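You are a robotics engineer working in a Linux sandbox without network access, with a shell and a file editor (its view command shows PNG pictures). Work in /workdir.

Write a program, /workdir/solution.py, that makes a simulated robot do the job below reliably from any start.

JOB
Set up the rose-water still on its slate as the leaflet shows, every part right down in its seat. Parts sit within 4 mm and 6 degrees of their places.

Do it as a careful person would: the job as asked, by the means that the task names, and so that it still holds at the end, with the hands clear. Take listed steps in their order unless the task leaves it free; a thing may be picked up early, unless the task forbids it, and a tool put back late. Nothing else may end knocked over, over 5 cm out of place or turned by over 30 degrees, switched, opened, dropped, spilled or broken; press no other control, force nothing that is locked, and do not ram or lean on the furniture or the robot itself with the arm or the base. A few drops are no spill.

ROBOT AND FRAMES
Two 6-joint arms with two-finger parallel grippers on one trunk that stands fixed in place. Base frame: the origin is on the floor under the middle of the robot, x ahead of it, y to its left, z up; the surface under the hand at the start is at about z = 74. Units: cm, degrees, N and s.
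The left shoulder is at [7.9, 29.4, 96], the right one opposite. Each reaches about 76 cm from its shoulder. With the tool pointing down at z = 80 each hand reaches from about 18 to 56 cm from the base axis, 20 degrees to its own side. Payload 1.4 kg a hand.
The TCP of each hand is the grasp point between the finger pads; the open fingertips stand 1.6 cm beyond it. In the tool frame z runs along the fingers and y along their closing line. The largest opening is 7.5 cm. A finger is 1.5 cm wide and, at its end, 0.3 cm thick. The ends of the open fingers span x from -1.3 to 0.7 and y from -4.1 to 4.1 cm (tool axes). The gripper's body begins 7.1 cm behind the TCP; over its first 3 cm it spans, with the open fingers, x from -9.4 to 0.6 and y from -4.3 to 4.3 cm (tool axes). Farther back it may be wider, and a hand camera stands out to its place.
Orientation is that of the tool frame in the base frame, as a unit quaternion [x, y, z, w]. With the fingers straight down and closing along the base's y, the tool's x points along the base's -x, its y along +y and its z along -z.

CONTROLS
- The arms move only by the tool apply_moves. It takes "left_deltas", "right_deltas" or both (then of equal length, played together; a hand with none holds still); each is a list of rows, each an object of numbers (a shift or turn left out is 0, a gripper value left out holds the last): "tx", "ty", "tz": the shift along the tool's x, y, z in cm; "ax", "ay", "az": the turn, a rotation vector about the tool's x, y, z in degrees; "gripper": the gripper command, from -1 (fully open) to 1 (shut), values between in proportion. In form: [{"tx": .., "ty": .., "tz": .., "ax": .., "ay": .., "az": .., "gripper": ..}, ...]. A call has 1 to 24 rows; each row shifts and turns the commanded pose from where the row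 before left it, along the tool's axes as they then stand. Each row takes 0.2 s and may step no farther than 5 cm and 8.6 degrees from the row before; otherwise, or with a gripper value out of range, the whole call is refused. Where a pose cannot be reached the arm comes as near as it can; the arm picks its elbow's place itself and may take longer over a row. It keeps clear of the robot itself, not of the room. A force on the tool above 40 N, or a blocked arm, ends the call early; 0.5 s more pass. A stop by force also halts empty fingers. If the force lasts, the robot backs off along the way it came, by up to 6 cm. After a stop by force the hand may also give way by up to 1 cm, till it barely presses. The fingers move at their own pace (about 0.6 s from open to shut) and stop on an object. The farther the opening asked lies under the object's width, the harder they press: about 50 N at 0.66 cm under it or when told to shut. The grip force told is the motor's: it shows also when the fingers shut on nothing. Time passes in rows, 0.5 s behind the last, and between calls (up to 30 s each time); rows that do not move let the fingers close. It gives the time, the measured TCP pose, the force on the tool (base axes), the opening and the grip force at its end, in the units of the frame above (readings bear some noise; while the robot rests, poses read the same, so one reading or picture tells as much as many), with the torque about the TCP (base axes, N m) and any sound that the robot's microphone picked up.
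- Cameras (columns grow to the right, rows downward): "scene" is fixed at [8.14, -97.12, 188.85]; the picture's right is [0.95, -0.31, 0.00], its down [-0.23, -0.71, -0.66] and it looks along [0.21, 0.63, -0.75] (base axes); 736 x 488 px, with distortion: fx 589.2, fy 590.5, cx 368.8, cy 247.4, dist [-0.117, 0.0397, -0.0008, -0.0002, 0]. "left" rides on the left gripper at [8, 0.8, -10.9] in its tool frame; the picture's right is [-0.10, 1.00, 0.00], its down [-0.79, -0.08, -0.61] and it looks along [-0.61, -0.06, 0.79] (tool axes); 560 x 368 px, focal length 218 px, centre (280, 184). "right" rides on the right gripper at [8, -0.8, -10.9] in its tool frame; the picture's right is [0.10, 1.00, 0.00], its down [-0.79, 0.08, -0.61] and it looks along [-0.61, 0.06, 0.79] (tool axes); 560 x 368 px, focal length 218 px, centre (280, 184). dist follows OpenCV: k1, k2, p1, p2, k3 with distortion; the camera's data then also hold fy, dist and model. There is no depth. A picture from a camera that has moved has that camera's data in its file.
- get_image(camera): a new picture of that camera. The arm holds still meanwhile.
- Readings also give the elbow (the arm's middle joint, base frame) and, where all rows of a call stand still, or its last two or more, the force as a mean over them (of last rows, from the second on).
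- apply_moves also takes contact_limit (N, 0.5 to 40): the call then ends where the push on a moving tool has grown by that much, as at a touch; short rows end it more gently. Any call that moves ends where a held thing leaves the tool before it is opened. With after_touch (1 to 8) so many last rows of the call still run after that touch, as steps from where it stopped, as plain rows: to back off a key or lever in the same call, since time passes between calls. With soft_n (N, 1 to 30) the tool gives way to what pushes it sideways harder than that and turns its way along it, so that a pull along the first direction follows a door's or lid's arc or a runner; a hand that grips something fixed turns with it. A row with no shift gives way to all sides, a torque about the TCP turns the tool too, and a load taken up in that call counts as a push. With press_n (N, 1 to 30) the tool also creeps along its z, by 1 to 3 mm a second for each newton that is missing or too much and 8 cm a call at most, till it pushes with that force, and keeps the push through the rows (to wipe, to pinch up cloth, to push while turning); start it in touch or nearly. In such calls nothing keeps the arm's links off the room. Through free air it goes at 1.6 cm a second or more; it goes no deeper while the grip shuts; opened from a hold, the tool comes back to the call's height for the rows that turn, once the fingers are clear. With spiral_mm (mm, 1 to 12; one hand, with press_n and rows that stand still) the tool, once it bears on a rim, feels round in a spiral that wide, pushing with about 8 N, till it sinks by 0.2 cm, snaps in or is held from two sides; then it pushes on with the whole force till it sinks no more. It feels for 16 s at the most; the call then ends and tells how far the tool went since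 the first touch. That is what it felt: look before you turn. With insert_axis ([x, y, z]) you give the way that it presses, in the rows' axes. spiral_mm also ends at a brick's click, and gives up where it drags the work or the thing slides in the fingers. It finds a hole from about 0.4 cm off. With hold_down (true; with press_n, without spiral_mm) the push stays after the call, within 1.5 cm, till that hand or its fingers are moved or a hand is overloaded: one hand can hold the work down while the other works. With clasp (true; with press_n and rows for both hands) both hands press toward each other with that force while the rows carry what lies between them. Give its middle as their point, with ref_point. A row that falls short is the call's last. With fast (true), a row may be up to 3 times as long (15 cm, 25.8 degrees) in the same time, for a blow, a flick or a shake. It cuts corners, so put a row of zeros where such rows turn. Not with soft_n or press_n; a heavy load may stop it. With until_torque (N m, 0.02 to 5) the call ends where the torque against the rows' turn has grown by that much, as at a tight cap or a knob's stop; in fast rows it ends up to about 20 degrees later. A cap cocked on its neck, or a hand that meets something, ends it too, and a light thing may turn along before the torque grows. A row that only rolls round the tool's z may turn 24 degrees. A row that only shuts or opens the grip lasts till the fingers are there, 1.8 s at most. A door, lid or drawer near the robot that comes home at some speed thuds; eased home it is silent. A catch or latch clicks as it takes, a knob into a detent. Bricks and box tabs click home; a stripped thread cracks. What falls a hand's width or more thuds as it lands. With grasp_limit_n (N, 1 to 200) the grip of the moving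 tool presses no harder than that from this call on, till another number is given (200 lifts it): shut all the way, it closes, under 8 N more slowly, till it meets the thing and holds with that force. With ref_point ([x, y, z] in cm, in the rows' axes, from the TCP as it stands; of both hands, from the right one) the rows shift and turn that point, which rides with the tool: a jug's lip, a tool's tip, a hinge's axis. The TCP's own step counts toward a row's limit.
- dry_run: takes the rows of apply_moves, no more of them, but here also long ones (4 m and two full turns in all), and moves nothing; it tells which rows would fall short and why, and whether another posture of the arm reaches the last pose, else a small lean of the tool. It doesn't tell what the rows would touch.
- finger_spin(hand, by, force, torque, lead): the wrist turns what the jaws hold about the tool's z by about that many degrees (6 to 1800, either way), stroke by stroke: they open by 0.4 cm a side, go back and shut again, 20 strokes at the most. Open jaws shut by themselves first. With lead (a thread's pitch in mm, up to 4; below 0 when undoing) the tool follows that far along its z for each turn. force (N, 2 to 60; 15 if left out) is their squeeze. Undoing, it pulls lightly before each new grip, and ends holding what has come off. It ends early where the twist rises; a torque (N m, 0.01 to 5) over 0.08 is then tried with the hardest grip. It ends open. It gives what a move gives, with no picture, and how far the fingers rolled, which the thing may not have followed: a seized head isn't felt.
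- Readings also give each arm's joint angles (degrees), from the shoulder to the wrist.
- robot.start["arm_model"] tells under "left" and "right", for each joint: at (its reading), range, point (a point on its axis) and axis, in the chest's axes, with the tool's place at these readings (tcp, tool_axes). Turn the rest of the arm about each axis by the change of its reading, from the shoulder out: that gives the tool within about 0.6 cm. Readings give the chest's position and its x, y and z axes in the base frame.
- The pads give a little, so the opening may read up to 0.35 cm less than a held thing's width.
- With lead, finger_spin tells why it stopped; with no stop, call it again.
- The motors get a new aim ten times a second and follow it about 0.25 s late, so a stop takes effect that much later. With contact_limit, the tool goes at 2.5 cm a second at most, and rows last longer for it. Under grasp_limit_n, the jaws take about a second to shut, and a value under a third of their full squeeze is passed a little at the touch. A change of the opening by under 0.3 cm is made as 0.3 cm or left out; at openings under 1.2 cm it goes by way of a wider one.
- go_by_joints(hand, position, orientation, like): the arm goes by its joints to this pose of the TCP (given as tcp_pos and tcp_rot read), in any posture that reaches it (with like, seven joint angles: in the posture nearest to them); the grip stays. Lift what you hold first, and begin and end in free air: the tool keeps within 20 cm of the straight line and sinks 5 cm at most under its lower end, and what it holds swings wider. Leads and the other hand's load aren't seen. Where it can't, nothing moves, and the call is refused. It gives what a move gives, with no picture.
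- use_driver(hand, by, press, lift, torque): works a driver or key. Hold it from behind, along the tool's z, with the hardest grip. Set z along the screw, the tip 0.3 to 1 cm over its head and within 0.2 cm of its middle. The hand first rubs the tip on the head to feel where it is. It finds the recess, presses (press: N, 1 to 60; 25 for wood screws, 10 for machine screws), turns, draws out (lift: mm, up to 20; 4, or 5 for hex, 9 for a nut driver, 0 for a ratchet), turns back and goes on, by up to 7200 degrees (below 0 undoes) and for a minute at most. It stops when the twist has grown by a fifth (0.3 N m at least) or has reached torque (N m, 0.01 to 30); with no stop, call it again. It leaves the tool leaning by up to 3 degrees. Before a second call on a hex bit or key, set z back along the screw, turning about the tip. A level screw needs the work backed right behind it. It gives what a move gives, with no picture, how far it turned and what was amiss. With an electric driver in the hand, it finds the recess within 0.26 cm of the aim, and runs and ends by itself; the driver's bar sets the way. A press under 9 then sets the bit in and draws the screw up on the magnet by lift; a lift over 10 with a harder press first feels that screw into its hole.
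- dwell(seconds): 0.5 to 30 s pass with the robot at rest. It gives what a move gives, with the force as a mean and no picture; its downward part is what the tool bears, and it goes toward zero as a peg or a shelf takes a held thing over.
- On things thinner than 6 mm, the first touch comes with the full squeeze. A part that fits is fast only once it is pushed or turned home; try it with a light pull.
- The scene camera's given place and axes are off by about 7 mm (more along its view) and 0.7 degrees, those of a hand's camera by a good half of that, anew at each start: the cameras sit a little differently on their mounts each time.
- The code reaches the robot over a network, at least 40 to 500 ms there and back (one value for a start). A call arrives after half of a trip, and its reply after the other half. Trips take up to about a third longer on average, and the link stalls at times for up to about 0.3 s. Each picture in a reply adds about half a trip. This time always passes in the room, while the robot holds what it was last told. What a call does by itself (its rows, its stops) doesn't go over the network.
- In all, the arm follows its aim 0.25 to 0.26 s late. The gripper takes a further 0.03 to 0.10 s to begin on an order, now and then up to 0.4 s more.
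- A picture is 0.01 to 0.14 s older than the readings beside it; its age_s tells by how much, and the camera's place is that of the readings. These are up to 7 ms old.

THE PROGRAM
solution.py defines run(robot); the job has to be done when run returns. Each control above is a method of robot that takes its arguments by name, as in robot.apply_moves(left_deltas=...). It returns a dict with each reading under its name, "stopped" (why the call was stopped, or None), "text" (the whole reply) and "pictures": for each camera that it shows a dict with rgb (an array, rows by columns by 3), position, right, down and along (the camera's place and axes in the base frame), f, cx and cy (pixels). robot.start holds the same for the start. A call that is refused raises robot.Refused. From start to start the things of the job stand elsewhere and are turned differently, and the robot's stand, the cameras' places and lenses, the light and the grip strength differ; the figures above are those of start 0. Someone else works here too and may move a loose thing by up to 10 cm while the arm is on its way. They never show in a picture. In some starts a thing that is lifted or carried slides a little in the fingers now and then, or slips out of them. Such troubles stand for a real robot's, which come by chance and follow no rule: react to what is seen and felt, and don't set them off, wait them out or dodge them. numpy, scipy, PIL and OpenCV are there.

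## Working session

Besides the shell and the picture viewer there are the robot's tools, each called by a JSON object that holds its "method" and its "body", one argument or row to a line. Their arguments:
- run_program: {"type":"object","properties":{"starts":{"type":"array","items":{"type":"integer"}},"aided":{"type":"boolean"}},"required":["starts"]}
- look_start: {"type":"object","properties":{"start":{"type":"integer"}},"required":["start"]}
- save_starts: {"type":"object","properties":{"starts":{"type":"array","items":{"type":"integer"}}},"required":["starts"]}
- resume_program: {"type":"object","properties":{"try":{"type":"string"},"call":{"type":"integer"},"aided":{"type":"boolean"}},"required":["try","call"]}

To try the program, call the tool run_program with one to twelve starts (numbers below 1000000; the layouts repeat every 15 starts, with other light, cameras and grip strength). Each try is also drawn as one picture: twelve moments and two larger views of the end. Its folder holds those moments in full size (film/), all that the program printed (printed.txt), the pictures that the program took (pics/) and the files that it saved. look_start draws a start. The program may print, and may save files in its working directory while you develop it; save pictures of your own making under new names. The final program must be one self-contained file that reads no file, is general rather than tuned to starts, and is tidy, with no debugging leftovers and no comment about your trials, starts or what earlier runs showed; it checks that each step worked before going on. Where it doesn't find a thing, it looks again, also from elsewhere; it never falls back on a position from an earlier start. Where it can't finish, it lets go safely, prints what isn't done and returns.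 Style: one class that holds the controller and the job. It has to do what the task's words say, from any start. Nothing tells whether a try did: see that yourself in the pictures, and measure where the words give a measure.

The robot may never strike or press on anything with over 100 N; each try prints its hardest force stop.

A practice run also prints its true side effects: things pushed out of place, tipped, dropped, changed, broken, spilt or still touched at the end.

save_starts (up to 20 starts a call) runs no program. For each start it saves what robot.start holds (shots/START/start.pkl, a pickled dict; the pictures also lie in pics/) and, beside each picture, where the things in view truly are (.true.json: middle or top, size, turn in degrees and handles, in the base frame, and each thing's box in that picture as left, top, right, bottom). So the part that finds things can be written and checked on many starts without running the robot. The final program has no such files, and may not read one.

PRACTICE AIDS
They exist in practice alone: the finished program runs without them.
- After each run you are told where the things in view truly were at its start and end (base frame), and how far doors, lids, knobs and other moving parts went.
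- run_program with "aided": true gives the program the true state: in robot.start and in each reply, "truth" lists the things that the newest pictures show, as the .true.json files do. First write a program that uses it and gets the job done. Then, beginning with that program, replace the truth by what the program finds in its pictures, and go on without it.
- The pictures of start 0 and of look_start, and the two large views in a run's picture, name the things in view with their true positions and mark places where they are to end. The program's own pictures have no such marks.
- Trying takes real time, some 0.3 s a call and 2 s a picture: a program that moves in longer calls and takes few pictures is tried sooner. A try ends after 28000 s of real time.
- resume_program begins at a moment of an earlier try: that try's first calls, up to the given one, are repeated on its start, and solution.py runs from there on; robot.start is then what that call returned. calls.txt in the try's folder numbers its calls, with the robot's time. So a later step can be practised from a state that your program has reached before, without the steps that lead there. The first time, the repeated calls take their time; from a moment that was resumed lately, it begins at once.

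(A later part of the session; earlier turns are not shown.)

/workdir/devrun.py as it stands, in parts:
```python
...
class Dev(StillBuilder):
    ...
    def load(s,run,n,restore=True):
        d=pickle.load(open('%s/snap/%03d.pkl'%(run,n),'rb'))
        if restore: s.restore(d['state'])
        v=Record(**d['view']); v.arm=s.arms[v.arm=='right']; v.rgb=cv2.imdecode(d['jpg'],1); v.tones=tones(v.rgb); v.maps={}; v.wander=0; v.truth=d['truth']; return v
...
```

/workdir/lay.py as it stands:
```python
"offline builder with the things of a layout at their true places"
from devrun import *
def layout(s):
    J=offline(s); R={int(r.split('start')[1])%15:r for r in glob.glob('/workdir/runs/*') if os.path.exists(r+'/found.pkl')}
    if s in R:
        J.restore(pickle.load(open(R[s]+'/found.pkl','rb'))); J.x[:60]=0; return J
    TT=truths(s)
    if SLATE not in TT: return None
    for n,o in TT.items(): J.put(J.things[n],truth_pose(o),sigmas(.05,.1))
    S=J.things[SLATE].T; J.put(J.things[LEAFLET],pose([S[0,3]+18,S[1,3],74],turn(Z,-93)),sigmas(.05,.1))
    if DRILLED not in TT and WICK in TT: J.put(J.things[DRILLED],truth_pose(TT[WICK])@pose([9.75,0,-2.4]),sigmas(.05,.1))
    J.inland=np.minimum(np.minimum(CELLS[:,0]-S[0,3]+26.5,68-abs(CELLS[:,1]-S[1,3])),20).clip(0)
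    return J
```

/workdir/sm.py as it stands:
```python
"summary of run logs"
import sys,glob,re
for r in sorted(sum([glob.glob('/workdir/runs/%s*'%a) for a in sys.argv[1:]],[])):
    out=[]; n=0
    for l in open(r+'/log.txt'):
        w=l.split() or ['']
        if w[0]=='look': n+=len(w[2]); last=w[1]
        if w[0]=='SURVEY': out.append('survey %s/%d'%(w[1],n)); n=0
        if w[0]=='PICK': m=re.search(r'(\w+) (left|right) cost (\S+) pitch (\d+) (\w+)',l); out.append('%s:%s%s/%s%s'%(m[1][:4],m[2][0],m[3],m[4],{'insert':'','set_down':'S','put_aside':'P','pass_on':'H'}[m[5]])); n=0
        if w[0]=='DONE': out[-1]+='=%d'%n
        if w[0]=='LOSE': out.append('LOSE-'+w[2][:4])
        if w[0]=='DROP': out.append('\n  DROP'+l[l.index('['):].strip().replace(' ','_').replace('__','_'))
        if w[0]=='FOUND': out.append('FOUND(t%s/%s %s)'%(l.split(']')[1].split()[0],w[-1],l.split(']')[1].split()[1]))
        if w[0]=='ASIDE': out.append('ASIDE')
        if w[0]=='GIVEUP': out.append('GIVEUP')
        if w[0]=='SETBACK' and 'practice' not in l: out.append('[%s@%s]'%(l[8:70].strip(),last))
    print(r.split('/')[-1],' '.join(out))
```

{"method": "run_program", "body": {
  "starts": [43,45,47,48,49,50,51,52],
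  "aided": true
}}

```text
start 43: the program ran to its end; ended at 937 s after 603 calls; force stops 0; side effects: none; picture: runs/036_start43/film.png
truly, at the start (base frame, cm): spirit burner middle [35.6, 22.3, 75.6], turned 54.0 degrees; wick holder middle [61.2, -17.0, 77.9], turned -88.0 degrees; black stove ring middle [59.8, 31.2, 78.0], turned -94.0 degrees; copper boiler middle [47.6, 51.9, 78.4], turned -36.0 degrees; petal sieve middle [48.5, 28.9, 75.4], turned 66.0 degrees; petal column middle [79.6, 32.8, 76.9], turned 148.0 degrees; copper helmet middle [37.0, 33.4, 77.4], turned -110.0 degrees; receiving bottle middle [41.1, -23.3, 77.3], turned 6.0 degrees; steel drip cone middle [36.8, -16.8, 75.9], turned -128.0 degrees; black tripod middle [49.0, -35.8, 79.9], turned -82.0 degrees; cooler pot middle [50.7, -21.9, 77.8], turned 14.0 degrees; cooling coil middle [77.6, -27.4, 79.9], turned -33.0 degrees; vapour pipe middle [35.7, 3.3, 79.7], turned -75.0 degrees; dial thermometer middle [38.5, -33.0, 75.5], turned 95.0 degrees; stepped rest middle [35.7, 3.3, 77.4], turned -75.0 degrees; drilled rest middle [61.5, -26.8, 75.7], turned -88.0 degrees
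truly, at the end (base frame, cm): black stove ring middle [54.8, 12.6, 79.8], turned -129.0 degrees; copper boiler middle [54.7, 12.6, 87.2], turned -92.0 degrees; petal column middle [54.7, 12.6, 93.7], turned 127.0 degrees; copper helmet middle [54.6, 12.6, 99.2], turned -135.0 degrees; receiving bottle middle [54.8, -3.4, 79.1], turned 20.0 degrees; black tripod middle [54.9, -3.4, 81.7], turned -90.0 degrees; cooler pot middle [54.9, -3.4, 90.8], turned 12.0 degrees; cooling coil middle [54.9, -3.4, 91.7], turned -8.0 degrees; vapour pipe middle [54.7, 4.7, 101.5], turned -89.0 degrees; dial thermometer middle [54.6, 12.7, 106.6], turned 132.0 degrees; drilled rest middle [61.5, -26.9, 75.7], turned -88.0 degrees; stepped rest middle [35.6, 3.3, 77.4], turned -75.0 degrees
Setback: the spirit burner won't go into its seat.
Setback: the spirit burner won't go into its seat.
The still is set up.
CHECK all good looks 246

start 45: the program ran to its end; ended at 911 s after 514 calls; force stops 0; side effects: none; picture: runs/036_start45/film.png
truly, at the start (base frame, cm): spirit burner middle [34.0, 17.0, 75.6], turned -85.0 degrees; wick holder middle [66.5, -20.5, 77.9], turned -90.0 degrees; black stove ring middle [60.6, 25.6, 78.0], turned 0.0 degrees; copper boiler middle [46.6, 43.3, 78.4], turned -141.0 degrees; petal sieve middle [46.0, 23.6, 75.4], turned 92.0 degrees; petal column middle [63.4, 49.8, 76.9], turned 87.0 degrees; copper helmet middle [35.5, 27.7, 77.4], turned -86.0 degrees; receiving bottle middle [37.2, -37.7, 77.3], turned 175.0 degrees; steel drip cone middle [44.2, -33.0, 75.9], turned 127.0 degrees; black tripod middle [42.7, -49.6, 79.9], turned -137.0 degrees; cooler pot middle [33.3, -14.9, 77.8], turned -178.0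 degrees; cooling coil middle [51.9, -24.0, 79.9], turned -92.0 degrees; vapour pipe middle [38.3, 2.2, 79.7], turned -65.0 degrees; dial thermometer middle [65.9, -4.0, 75.5], turned -69.0 degrees; stepped rest middle [38.3, 2.2, 77.4], turned -65.0 degrees; slate base middle [54.8, 0.0, 75.3], turned -90.0 degrees
truly, at the end (base frame, cm): black stove ring middle [54.9, 7.5, 79.8], turned -34.0 degrees; copper boiler middle [55.0, 7.5, 87.2], turned 88.0 degrees; petal column middle [55.0, 7.6, 93.7], turned 47.0 degrees; copper helmet middle [54.9, 7.5, 99.2], turned -113.0 degrees; receiving bottle middle [54.8, -8.4, 79.1], turned -141.0 degrees; steel drip cone middle [54.8, -8.3, 82.5], turned 160.0 degrees; black tripod middle [54.8, -8.5, 81.7], turned -90.0 degrees; cooler pot middle [54.8, -8.6, 90.8], turned 179.0 degrees; cooling coil middle [54.8, -8.6, 91.7], turned 3.0 degrees; vapour pipe middle [54.9, -0.5, 101.5], turned -90.0 degrees; dial thermometer middle [55.0, 7.4, 106.6], turned -44.0 degrees; stepped rest middle [38.1, 2.2, 77.4], turned -66.0 degrees
Setback: the right arm was stopped: stopped in row 4 (right hand): the held thing left the tool; the commanded pose is now the measured one.
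The still is set up.
CHECK all good looks 203

start 47: the program ran to its end; ended at 1660 s after 699 calls; force stops 0; side effects: none; picture: runs/036_start47/film.png
truly, at the start (base frame, cm): spirit burner middle [37.9, 6.1, 75.6], turned -25.0 degrees; wick holder middle [66.8, -32.0, 77.9], turned -90.0 degrees; black stove ring middle [67.0, 13.6, 78.0], turned -14.0 degrees; copper boiler middle [41.1, 33.5, 78.4], turned 150.0 degrees; petal sieve middle [50.7, 13.7, 75.4], turned 89.0 degrees; petal column middle [59.1, 30.0, 76.9], turned -16.0 degrees; copper helmet middle [39.4, 15.5, 77.4], turned -81.0 degrees; receiving bottle middle [39.2, -31.1, 77.3], turned 178.0 degrees; steel drip cone middle [73.1, -25.1, 75.9], turned -27.0 degrees; black tripod middle [46.2, -49.0, 79.9], turned -87.0 degrees; cooler pot middle [50.3, -34.1, 77.8], turned 53.0 degrees; cooling coil middle [58.9, -60.7, 79.9], turned -142.0 degrees; vapour pipe middle [40.5, -9.7, 79.7], turned -104.0 degrees; dial thermometer middle [62.0, -48.7, 75.0], turned 127.0 degrees
truly, at the end (base frame, cm): spirit burner middle [59.8, -2.4, 77.4], turned -5.0 degrees; black stove ring middle [59.8, -2.4, 79.8], turned -31.0 degrees; copper boiler middle [59.8, -2.4, 87.2], turned 88.0 degrees; petal column middle [59.8, -2.5, 93.7], turned -44.0 degrees; copper helmet middle [59.8, -2.5, 99.2], turned 124.0 degrees; receiving bottle middle [59.8, -18.4, 79.1], turned -170.0 degrees; steel drip cone middle [59.8, -18.3, 82.5], turned -17.0 degrees; black tripod middle [59.8, -18.5, 81.7], turned -90.0 degrees; cooler pot middle [59.9, -18.5, 90.8], turned 45.0 degrees; cooling coil middle [59.9, -18.5, 91.7], turned -95.0 degrees; vapour pipe middle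 [59.8, -10.5, 101.5], turned -89.0 degrees; dial thermometer middle [59.7, -2.6, 106.6], turned -5.0 degrees; stepped rest middle [40.2, -11.2, 77.4], turned -109.0 degrees
Setback: the right arm was stopped: stopped in row 9 (right hand): the held thing left the tool; the commanded pose is now the measured one.
Setback: the left arm was stopped: stopped in row 4 (left hand): the held thing left the tool; the commanded pose is now the measured one.
The still is set up.
CHECK all good looks 277

start 48: the program ran to its end; ended at 948 s after 510 calls; force stops 0; side effects: none; picture: runs/036_start48/film.png
truly, at the start (base frame, cm): spirit burner middle [38.4, 30.8, 75.6], turned -94.0 degrees; wick holder middle [63.3, -12.7, 77.9], turned -89.0 degrees; black stove ring middle [65.4, 35.2, 78.0], turned -88.0 degrees; copper boiler middle [47.7, 62.5, 78.4], turned 159.0 degrees; petal sieve middle [45.1, 40.2, 75.4], turned 127.0 degrees; petal column middle [60.3, 47.9, 76.9], turned 118.0 degrees; copper helmet middle [33.6, 39.9, 77.4], turned -87.0 degrees; receiving bottle middle [36.9, -8.6, 77.3], turned 36.0 degrees; steel drip cone middle [71.1, -21.8, 75.9], turned -108.0 degrees; black tripod middle [50.8, -35.8, 79.9], turned -42.0 degrees; cooler pot middle [49.1, -13.4, 77.8], turned -167.0 degrees; cooling coil middle [67.2, -46.8, 78.3], turned -88.0 degrees; vapour pipe middle [36.8, 12.9, 79.7], turned -102.0 degrees; dial thermometer middle [37.0, -19.4, 75.5], turned -143.0 degrees; stepped rest middle [36.8, 12.9, 77.4], turned -102.0 degrees; drilled rest middle [63.4, -22.4, 75.7], turned -89.0 degrees
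truly, at the end (base frame, cm): copper boiler middle [54.8, 17.5, 87.2], turned 22.0 degrees; petal column middle [54.8, 17.5, 93.7], turned 86.0 degrees; copper helmet middle [54.7, 17.5, 99.2], turned -133.0 degrees; receiving bottle middle [54.8, 1.4, 79.1], turned 55.0 degrees; black tripod middle [54.9, 1.5, 81.7], turned 30.0 degrees; cooler pot middle [54.9, 1.6, 90.8], turned -134.0 degrees; cooling coil middle [54.9, 1.6, 91.7], turned 111.0 degrees; vapour pipe middle [54.7, 9.6, 101.5], turned -89.0 degrees; dial thermometer middle [54.6, 17.5, 106.6], turned -93.0 degrees; stepped rest middle [36.7, 12.9, 77.4], turned -102.0 degrees
Setback: the steel drip cone isn't where it was.
The still is set up.
CHECK all good looks 201

start 49: the program ran to its end; ended at 856 s after 518 calls; force stops 0; side effects: none; picture: runs/036_start49/film.png
truly, at the start (base frame, cm): spirit burner middle [37.7, 3.1, 75.6], turned -111.0 degrees; wick holder middle [64.8, -35.7, 77.9], turned -93.0 degrees; black stove ring middle [66.6, 18.6, 78.0], turned -88.0 degrees; copper boiler middle [55.3, 39.6, 78.4], turned 41.0 degrees; petal sieve middle [52.6, 22.3, 75.4], turned 173.0 degrees; petal column middle [56.0, 13.7, 76.9], turned -86.0 degrees; copper helmet middle [42.1, 18.5, 77.4], turned 109.0 degrees; receiving bottle middle [47.7, -22.2, 77.3], turned 24.0 degrees; steel drip cone middle [73.5, -15.0, 75.9], turned 73.0 degrees; black tripod middle [48.0, -52.0, 79.9], turned -150.0 degrees; cooler pot middle [53.5, -34.9, 77.8], turned -98.0 degrees; cooling coil middle [38.7, -39.0, 79.9], turned 92.0 degrees; vapour pipe middle [39.4, -18.3, 79.7], turned -82.0 degrees; dial thermometer middle [73.6, -52.5, 75.5], turned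 156.0 degrees; stepped rest middle [39.4, -18.3, 77.4], turned -82.0 degrees
truly, at the end (base frame, cm): spirit burner middle [59.8, -2.5, 77.4], turned -120.0 degrees; black stove ring middle [59.7, -2.5, 79.8], turned -119.0 degrees; copper boiler middle [59.7, -2.4, 87.2], turned -90.0 degrees; petal column middle [59.7, -2.4, 93.7], turned -126.0 degrees; copper helmet middle [59.6, -2.4, 99.2], turned 98.0 degrees; receiving bottle middle [59.8, -18.4, 79.1], turned 19.0 degrees; steel drip cone middle [59.9, -18.4, 82.5], turned 53.0 degrees; black tripod middle [59.7, -18.5, 81.7], turned -90.0 degrees; cooler pot middle [59.8, -18.5, 90.8], turned -86.0 degrees; cooling coil middle [59.8, -18.5, 91.7], turned 113.0 degrees; vapour pipe middle [59.7, -10.4, 101.5], turned -89.0 degrees; dial thermometer middle [59.7, -2.4, 106.6], turned -143.0 degrees; stepped rest middle [39.4, -18.3, 77.4], turned -82.0 degrees; drilled rest middle [63.8, -45.2, 75.7], turned -96.0 degrees
Setback: the right hand can't reach there.
The still is set up.
CHECK all good looks 206

start 50: the program ran to its end; ended at 1005 s after 543 calls; force stops 0; side effects: none; picture: runs/036_start50/film.png
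truly, at the start (base frame, cm): spirit burner middle [33.0, 28.2, 75.6], turned -164.0 degrees; wick holder middle [61.8, -32.0, 77.9], turned -90.0 degrees; black stove ring middle [60.4, 14.3, 78.0], turned -122.0 degrees; copper boiler middle [55.1, 41.1, 78.4], turned -120.0 degrees; petal sieve middle [33.0, 7.2, 75.4], turned -18.0 degrees; copper helmet middle [42.7, 24.2, 77.4], turned 64.0 degrees; receiving bottle middle [35.9, -48.0, 77.3], turned -149.0 degrees; steel drip cone middle [54.0, -29.9, 75.9], turned 106.0 degrees; black tripod middle [49.3, -44.9, 79.9], turned 41.0 degrees; cooler pot middle [34.5, -32.2, 77.8], turned -82.0 degrees; cooling coil middle [72.4, -41.7, 79.9], turned -94.0 degrees; vapour pipe middle [36.6, -14.6, 79.7], turned -107.0 degrees; dial thermometer middle [69.6, -32.5, 75.5], turned 68.0 degrees; stepped rest middle [36.6, -14.6, 77.4], turned -107.0 degrees; drilled rest middle [61.8, -41.8, 75.7], turned -90.0 degrees; slate base middle [54.8, -10.0, 75.3], turned -90.0 degrees
truly, at the end (base frame, cm): spirit burner middle [54.8, -2.5, 77.4], turned -166.0 degrees; black stove ring middle [54.9, -2.5, 79.8], turned -150.0 degrees; copper boiler middle [54.8, -2.5, 87.2], turned -88.0 degrees; petal column middle [54.8, -2.5, 93.7], turned 168.0 degrees; copper helmet middle [54.8, -2.5, 99.2], turned 34.0 degrees; receiving bottle middle [54.9, -18.5, 79.1], turned -129.0 degrees; steel drip cone middle [54.7, -18.4, 82.5], turned 136.0 degrees; black tripod middle [54.8, -18.5, 81.7], turned 30.0 degrees; cooler pot middle [54.8, -18.4, 90.8], turned -38.0 degrees; cooling coil middle [54.8, -18.4, 91.7], turned -62.0 degrees; vapour pipe middle [54.8, -10.4, 101.5], turned -90.0 degrees; dial thermometer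 middle [54.8, -2.4, 106.6], turned 88.0 degrees; stepped rest middle [36.5, -14.6, 77.4], turned -107.0 degrees; drilled rest middle [61.8, -41.8, 75.7], turned -90.0 degrees
Setback: the black tripod isn't where it was.
The still is set up.
CHECK all good looks 215

start 51: the program ran to its end; ended at 902 s after 506 calls; force stops 0; side effects: none; picture: runs/036_start51/film.png
truly, at the start (base frame, cm): spirit burner middle [41.7, 10.6, 75.6], turned 176.0 degrees; wick holder middle [61.8, -27.0, 77.9], turned -90.0 degrees; black stove ring middle [59.1, 24.1, 78.0], turned -122.0 degrees; copper boiler middle [40.2, 33.6, 78.4], turned -1.0 degrees; petal sieve middle [60.9, 42.9, 75.4], turned -109.0 degrees; petal column middle [69.3, 5.0, 76.9], turned 83.0 degrees; copper helmet middle [44.1, 19.9, 77.4], turned -91.0 degrees; receiving bottle middle [48.8, -26.0, 77.3], turned 41.0 degrees; steel drip cone middle [70.0, -12.1, 75.9], turned 142.0 degrees; black tripod middle [45.9, -53.9, 79.9], turned 40.0 degrees; cooler pot middle [32.8, -30.5, 77.8], turned 11.0 degrees; cooling coil middle [73.4, -42.5, 79.9], turned 117.0 degrees; vapour pipe middle [34.6, -7.8, 79.7], turned -87.0 degrees; dial thermometer middle [54.8, -36.6, 75.5], turned 32.0 degrees; stepped rest middle [34.6, -7.8, 77.4], turned -87.0 degrees; slate base middle [54.8, -5.0, 75.3], turned -90.0 degrees
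truly, at the end (base frame, cm): black stove ring middle [54.9, 2.5, 79.8], turned -132.0 degrees; copper boiler middle [54.9, 2.5, 87.2], turned -91.0 degrees; petal column middle [54.9, 2.5, 93.7], turned 112.0 degrees; copper helmet middle [54.9, 2.4, 99.2], turned -111.0 degrees; receiving bottle middle [54.8, -13.4, 79.1], turned 77.0 degrees; steel drip cone middle [54.9, -13.4, 82.5], turned 142.0 degrees; black tripod middle [54.8, -13.5, 81.7], turned 30.0 degrees; cooler pot middle [54.9, -13.4, 90.8], turned 58.0 degrees; cooling coil middle [54.8, -13.5, 91.7], turned 145.0 degrees; vapour pipe middle [54.9, -5.5, 101.5], turned -91.0 degrees; dial thermometer middle [55.0, 2.5, 106.6], turned 72.0 degrees; drilled rest middle [61.8, -36.8, 75.7], turned -90.0 degrees; stepped rest middle [34.4, -7.9, 77.4], turned -87.0 degrees
Setback: the fingers missed the wick holder.
The still is set up.
CHECK all good looks 201

start 52: the program ran to its end; ended at 810 s after 468 calls; force stops 0; side effects: none; picture: runs/036_start52/film.png
truly, at the start (base frame, cm): spirit burner middle [36.0, 17.9, 75.6], turned 101.0 degrees; wick holder middle [61.8, -27.0, 77.9], turned -90.0 degrees; black stove ring middle [62.7, 22.6, 78.0], turned -140.0 degrees; copper boiler middle [48.3, 47.2, 78.4], turned 175.0 degrees; petal sieve middle [48.5, 21.5, 75.4], turned -95.0 degrees; petal column middle [66.9, 42.1, 76.9], turned -106.0 degrees; copper helmet middle [37.7, 31.0, 77.4], turned 159.0 degrees; receiving bottle middle [40.6, -20.1, 77.3], turned -20.0 degrees; steel drip cone middle [70.8, -25.3, 75.9], turned 109.0 degrees; black tripod middle [49.2, -45.7, 79.9], turned 29.0 degrees; cooler pot middle [47.2, -31.6, 77.8],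 turned -72.0 degrees; cooling coil middle [72.1, -51.0, 79.9], turned 27.0 degrees; vapour pipe middle [35.9, -3.9, 79.7], turned -77.0 degrees; dial thermometer middle [33.4, -33.7, 75.5], turned 46.0 degrees; stepped rest middle [35.9, -3.9, 77.4], turned -77.0 degrees; drilled rest middle [61.8, -36.8, 75.7], turned -90.0 degrees
truly, at the end (base frame, cm): spirit burner middle [54.8, 2.5, 77.4], turned 113.0 degrees; black stove ring middle [54.7, 2.5, 79.8], turned -160.0 degrees; copper boiler middle [54.8, 2.5, 87.2], turned 91.0 degrees; petal column middle [54.8, 2.5, 93.7], turned -146.0 degrees; copper helmet middle [54.7, 2.5, 99.2], turned 139.0 degrees; receiving bottle middle [54.7, -13.5, 79.1], turned -10.0 degrees; steel drip cone middle [54.7, -13.5, 82.5], turned 140.0 degrees; black tripod middle [54.9, -13.5, 81.7], turned 30.0 degrees; cooler pot middle [54.9, -13.5, 90.8], turned -74.0 degrees; cooling coil middle [54.9, -13.5, 91.7], turned 54.0 degrees; vapour pipe middle [54.8, -5.5, 101.5], turned -89.0 degrees; dial thermometer middle [54.7, 2.5, 106.6], turned 86.0 degrees; drilled rest middle [61.7, -36.7, 75.7], turned -90.0 degrees
The still is set up.
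CHECK all good looks 187
```

```bash
cd /workdir && python3 sm.py 036; cat > t61.py <<'EOF'
"boiler yaw estimate vs truth"
from lay import *
for run in sorted(sum([glob.glob('runs/%s*'%a) for a in sys.argv[1:]],[])):
    out=[]; last=None
    for f in sorted(glob.glob(run+'/snap/[0-9]*.pkl'))[14::]:
        d=pickle.load(open(f,'rb')); s=d['state']; T,h=s['things'][BOILER]; t=[o for o in d['truth'] or [] if o['name']==BOILER]
        if T is not None and not h and t:
            e=(np.degrees(np.arctan2(T[1,0],T[0,0]))-t[0]['yaw']+90)%180-90; k=BOILER in s['seated']
            if k!=last or not k and abs(e-out[-1][1])>4: out.append((f[-7:-4],round(e),t[0]['yaw'],k)); last=k
            if k: break
    print(run[5:],out)
EOF
python3 t61.py 036 033 021; awk '/PICK copper boiler/{c++} c>=1' runs/036_start48/log.txt | grep -v glide | head -16 | cut -c1-170
```

```text
036_start43 survey 224/0 burn:l1.2/34 [the spirit burner won't go into its seat.@37**] [the spirit burner won't go into its seat.@56**] ASIDE burn:l2.3/44=21 bott:r0.4/45=13 hold:r4.0/50=12 cone:r0.3/44=12 ring:l0.7/35=13 trip:r0.5/35=12 boil:l1.4/39=13 pot:r0.8/34=12 siev:l1.4/40=12 coil:r2.3/68=16 colu:l3.7/68=13 helm:l0.7/40=12 pipe:l0.5/39=13 ther:l3.0/55=13
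036_start45 FOUND(t0/0 0.58) survey 290/0 ther:r3.1/49S burn:l1.2/39=12 bott:r0.4/44=12 hold:r3.6/55=12 cone:r0.2/44=12 ring:l0.7/34=13 trip:r0.3/35=12 boil:l1.8/39=13 pot:r0.7/30=12 siev:l1.4/40=12 coil:r0.2/52 [the right arm was stopped: stopped in row 4 (right hand): the@134] LOSE-coil FOUND(t89/90 0.62) coil:r1.0/41=17 colu:l1.3/44=12 helm:l0.8/45=12 pipe:r0.5/48=12 ther:r1.4/18=13
036_start47 survey 229/0 burn:r1.7/44=12 bott:r0.4/44=13 hold:r3.2/55=12 cone:r1.7/49=12 ring:l1.9/44=12 trip:r0.4/35=12 boil:l1.8/48=12 pot:r0.7/33=16 siev:l2.2/50=12 coil:r0.6/52=16 colu:l1.4/54=12 helm:r1.2/55 [the right arm was stopped: stopped in row 9 (right hand): the@160] LOSE-helm FOUND(t119/119 0.60) helm:l8.3/49S [the left arm was stopped: stopped in row 4 (left hand): the he@171] LOSE-helm LOSE-rest FOUND(t0/0 0.70) FOUND(t119/119 0.61) LOSE-pipe FOUND(t0/0 0.70) helm:l8.5/47S helm:l1.6/30=12 pipe:r0.3/44=13 ther:r2.4/41S ther:r2.1/16=12
036_start48 survey 221/0 burn:l1.2/34=12 bott:l0.6/44=12 hold:r3.8/55=12 cone:r1.6/49 [the steel drip cone isn't where it was.@51] LOSE-drip FOUND(t62/62 0.64) cone:r7.4/50=13 ring:l1.0/40=13 trip:r0.7/40=12 boil:l1.9/39=12 pot:r1.0/34=12 siev:l1.4/34=12 coil:r1.9/51S coil:r1.7/37=17 colu:l1.2/44=13 helm:l0.8/40=12 pipe:l0.5/39=12 ther:l0.8/45=12
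036_start49 survey 215/0 ther:r7.5/59S [the right hand can't reach there.@18] ther:r10.2/56S LOSE-rest FOUND(t0/0 0.72) burn:r1.4/44=12 bott:r0.4/45=13 hold:r4.1/46=13 cone:r4.6/55=12 ring:l1.8/44=13 trip:r0.4/35=12 boil:l2.6/53=13 pot:r0.8/34=12 siev:l2.0/50=12 coil:r0.2/51=16 colu:l1.5/54=12 helm:l1.3/60=12 pipe:r0.6/44=13 ther:r2.0/18=13
036_start50 survey 224/0 colu:r2.0/53S burn:l1.4/39=13 bott:r0.2/40 [the black tripod isn't where it was.@35] LOSE-trip FOUND(t0/0 0.64) bott:r0.3/45=12 hold:r2.7/55=12 cone:r0.8/39=12 LOSE-ther FOUND(t0/0 0.60) ring:l1.0/39=13 trip:r0.3/29=12 boil:l1.8/43=12 pot:r0.5/25=16 siev:r1.4/44=17 coil:r1.2/52=16 colu:r1.1/45=12 helm:l0.9/49=13 pipe:r0.3/35=12 ther:r1.8/54=12
036_start51 survey 215/0 burn:l1.2/44=12 bott:r0.4/45=12 hold:r2.9/56 [the fingers missed the wick holder.@41] LOSE-hold FOUND(t2/0 0.57) hold:r3.1/52=12 cone:r1.7/49=12 ring:l0.8/35=13 trip:r0.4/35=12 boil:l1.6/43=12 pot:r0.6/30=12 siev:l1.8/45=16 coil:r1.6/59=16 colu:l3.2/64=12 helm:l0.8/45=12 pipe:r0.3/40=12 ther:r3.0/55=13
036_start52 survey 225/0 burn:l1.2/44=12 bott:r0.3/45=12 hold:r2.9/50=12 cone:r1.7/49=13 ring:l1.0/34=12 trip:r0.3/30=12 boil:l1.5/44=12 pot:r0.6/29=12 siev:l1.4/44=12 coil:r2.0/67=16 colu:l1.5/49=12 helm:l0.9/45=12 pipe:r0.3/44=12 ther:l2.3/54=12
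021_start24 [('015', 0, -41.0, False), ('150', 1, -90.0, True)]
021_start25 [('015', 0, -78.0, False), ('105', 1, -90.0, True)]
021_start26 [('015', 0, -79.0, False), ('099', 0, -88.0, True)]
021_start27 [('015', 0, 46.0, False), ('099', 0, -90.0, True)]
021_start28 [('015', 0, -36.0, False), ('103', 0, -89.0, True)]
021_start29 [('015', 0, -178.0, False), ('122', 0, 94.0, True)]
033_start39 [('015', 0, -41.0, False), ('099', 1, -89.0, True)]
033_start40 [('015', 0, -78.0, False), ('107', 0, -91.0, True)]
033_start41 [('015', 0, -79.0, False), ('101', 0, -90.0, True)]
033_start42 [('015', 2, 46.0, False), ('099', 0, -90.0, True)]
033_start43 [('015', 0, -36.0, False), ('204', 1, -91.0, True)]
033_start44 [('015', 1, -178.0, False), ('109', 0, 90.0, True)]
033_start45 [('015', 0, -141.0, False), ('122', 4, 87.0, True)]
033_start46 [('015', 1, 0.0, False), ('110', 0, -91.0, True)]
036_start43 [('015', 0, -36.0, False), ('156', 2, -92.0, True)]
036_start45 [('015', 0, -141.0, False), ('107', 1, 88.0, True)]
036_start47 [('015', 0, 150.0, False), ('100', 2, 88.0, True)]
036_start48 [('015', 70, 159.0, False), ('106', 68, 22.0, True)]
036_start49 [('015', 0, 41.0, False), ('117', 0, -90.0, True)]
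036_start50 [('015', 0, -120.0, False), ('118', -1, -88.0, True)]
036_start51 [('015', 0, -1.0, False), ('109', 2, -91.0, True)]
036_start52 [('015', 0, 175.0, False), ('100', 0, 91.0, True)]
PICK copper boiler left cost 1.9 pitch 39 insert t=466
 look 94** l 0.42/200  true c[47.7, 62.5, 78.4] foot 74.0 tilt 0
 look 95** l 0.44/194  true c[47.7, 62.5, 78.4] foot 74.0 tilt 0
 look 96** l 0.43/189  true c[47.7, 62.5, 78.4] foot 74.0 tilt 0
 look 97** l 0.44/184  true c[47.3, 62.1, 81.4] foot 76.8 tilt 1
 width 5.83 gap 5.9
INSERT copper boiler
 look 98** l 0.41/179 off [-0.16  0.35  3.4 ] tilt 1.4 true c[54.7, 17.8, 90.6] foot 86.2 tilt 0
 look 99 r 0.56/72 off [-0.2   0.4   3.24] tilt 1.4 true c[54.6, 17.8, 90.5] foot 86.1 tilt 0
 look 101** lr 0.40/181 0.55/74 off [ 0.01 -0.13  2.05] tilt 0.3 true c[54.8, 17.4, 89.2] foot 84.6 tilt 2
 look 103** lr 0.40/182 0.57/77 off [ 0.04 -0.16  0.63] tilt 0.1 true c[54.9, 17.4, 87.9] foot 83.2 tilt 2
 look 105 lr 0.57/211 0.58/86 off [-0.03 -0.07 -0.05] tilt 1.0 true c[54.8, 17.5, 87.2] foot 82.8 tilt 0
DONE copper boiler off [-0.03 -0.07 -0.05] tilt 1.0
PICK cooler pot right cost 1.0 pitch 34 insert t=529
 look 106** r 0.54/199  true c[49.1, -13.4, 77.8] foot 74.0 tilt 0
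 look 107** r 0.55/208  true c[49.1, -13.4, 77.8] foot 74.0 tilt 0
```

```bash
cd /workdir && awk '/INSERT spirit/{c++} c>=1' runs/036_start43/log.txt | head -50 | cut -c1-150
```

```text
INSERT spirit burner
 look 20 l 0.61/127 off [-0.29 -0.04  2.88] tilt 0.6 true c[54.5, 12.4, 80.3] foot 78.6 tilt 1
 look 21 r 0.54/20 off [-0.22 -0.06  2.67] tilt 0.7 true c[54.5, 12.4, 80.2] foot 78.5 tilt 1
  glide err [ 0.24 -0.04  0.21] 0.5 off [ 0.26 -0.03  2.41] tilt 0.5
  glide err [-0.09  0.19 -0.36] 0.4 off [-0.11  0.18  0.93] tilt 0.4
 look 23 lr 0.60/127 0.56/20 off [-0.23  0.07  1.03] tilt 0.2 true c[54.5, 12.4, 78.4] foot 76.8 tilt 0
  glide err [-0.   -0.06  0.17] 0.3 off [ 0.   -0.07  0.97] tilt 0.2
  glide err [ 0.02  0.13 -0.13] 0.3 off [0.03 0.12 0.12] tilt 0.3
 look 25** lr 0.59/126 0.44/20 off [-0.09 -0.01  0.27] tilt 0.5 true c[54.6, 12.5, 77.7] foot 76.0 tilt 1
  glide err [-0.09  0.06 -0.29] 0.2 off [-0.09  0.05  1.91] tilt 0.2
  glide err [ 0.08 -0.05  0.01] 0.3 off [ 0.08 -0.07  1.31] tilt 0.3
 look 27 lr 0.59/127 0.56/20 off [-0.03 -0.05  1.42] tilt 0.3 true c[54.7, 12.5, 78.8] foot 77.2 tilt 0
  glide err [ 0.4  -0.06  0.48] 1.0 off [ 0.45 -0.08  1.29] tilt 1.0
  glide err [-0.04 -0.13 -0.2 ] 0.3 off [-0.04 -0.13  0.05] tilt 0.1
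 look 29 lr 0.57/122 0.51/17 off [-0.07 -0.02  0.21] tilt 0.2 true c[54.7, 12.5, 77.6] foot 76.0 tilt 0
  glide err [ 0.02  0.11 -0.05] 0.2 off [0.01 0.1  2.15] tilt 0.2
  glide err [-0.11  0.03 -0.05] 0.4 off [-0.12  0.03  1.25] tilt 0.4
 look 31 lr 0.61/127 0.57/20 off [-0.22  0.06  1.32] tilt 0.2 true c[54.5, 12.6, 78.7] foot 77.1 tilt 0
  glide err [0.1  0.06 0.06] 0.2 off [0.1  0.06 0.86] tilt 0.1
  glide err [ 0.01 -0.03 -0.19] 0.2 off [ 0.01 -0.03  0.06] tilt 0.2
 look 33 lr 0.59/126 0.50/17 off [-0.07 -0.01  0.22] tilt 0.1 true c[54.7, 12.5, 77.6] foot 76.0 tilt 0
  glide err [ 0.12  0.02 -0.05] 0.2 off [0.11 0.02 2.15] tilt 0.1
  glide err [ 0.03 -0.02 -0.03] 0.2 off [ 0.02 -0.02  1.26] tilt 0.2
 look 35 lr 0.61/127 0.54/20 off [-0.11 -0.02  1.37] tilt 0.1 true c[54.6, 12.5, 78.8] foot 77.1 tilt 0
  glide err [0.07 0.1  0.11] 0.1 off [0.07 0.1  0.91] tilt 0.2
  glide err [-0.09 -0.03 -0.14] 0.2 off [-0.09 -0.05  0.11] tilt 0.2
 look 37** lr 0.58/127 0.46/20 off [-0.13 -0.02  0.28] tilt 0.2 true c[54.6, 12.5, 77.7] foot 76.1 tilt 0
  glide err [0.08 0.14 0.  ] 0.2 off [0.09 0.14 3.  ] tilt 0.2
SETBACK the spirit burner won't go into its seat.
RECOVER width 5.28
 look 38 l 0.61/126 off [-0.04  0.14  3.02] tilt 0.2 true c[54.6, 12.5, 80.4] foot 78.8 tilt 0
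INSERT spirit burner
 look 39 l 0.61/126 off [ 0.16 -0.1   3.08] tilt 0.5 true c[54.9, 12.4, 80.5] foot 78.9 tilt 1
 look 40 r 0.56/20 off [ 0.26 -0.13  3.  ] tilt 0.4 true c[54.9, 12.4, 80.5] foot 78.9 tilt 1
  glide err [ 0.13 -0.13  0.06] 0.5 off [ 0.15 -0.13  2.26] tilt 0.4
  glide err [ 0.1   0.07 -0.03] 0.3 off [0.12 0.07 1.27] tilt 0.3
 look 42 lr 0.59/126 0.54/20 off [0.02 0.   1.4 ] tilt 0.5 true c[54.7, 12.5, 78.9] foot 77.2 tilt 1
  glide err [-0.1   0.04  0.05] 0.4 off [-0.12  0.05  0.85] tilt 0.4
  glide err [ 0.02  0.06 -0.13] 0.3 off [0.   0.06 0.12] tilt 0.3
 look 44 lr 0.59/126 0.51/20 off [-0.11 -0.01  0.28] tilt 0.1 true c[54.6, 12.5, 77.7] foot 76.1 tilt 0
  glide err [ 0.02  0.13 -0.09] 0.4 off [0.02 0.14 2.11] tilt 0.1
  glide err [-0.12  0.02 -0.11] 0.6 off [-0.13  0.03  1.19] tilt 0.3
 look 46 lr 0.60/126 0.56/20 off [-0.23  0.07  1.3 ] tilt 0.3 true c[54.5, 12.6, 78.7] foot 77.1 tilt 0
  glide err [-0.01  0.09 -0.03] 0.4 off [-0.03  0.08  0.77] tilt 0.4
  glide err [-0.05 -0.08 -0.14] 0.4 off [-0.06 -0.1   0.11] tilt 0.4
 look 48** lr 0.59/127 0.42/20 off [-0.13 -0.06  0.29] tilt 0.4 true c[54.6, 12.5, 77.7] foot 76.1 tilt 0
  glide err [-0.04  0.08  0.02] 0.2 off [-0.05  0.07  2.22] tilt 0.2
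  glide err [-0.04 -0.09  0.04] 0.3 off [-0.05 -0.1   1.34] tilt 0.3
 look 50 lr 0.59/127 0.56/20 off [-0.14 -0.05  1.45] tilt 0.2 true c[54.6, 12.5, 78.9] foot 77.3 tilt 0
  glide err [ 0.16 -0.13  0.2 ] 0.3 off [ 0.17 -0.14  1.  ] tilt 0.3
```

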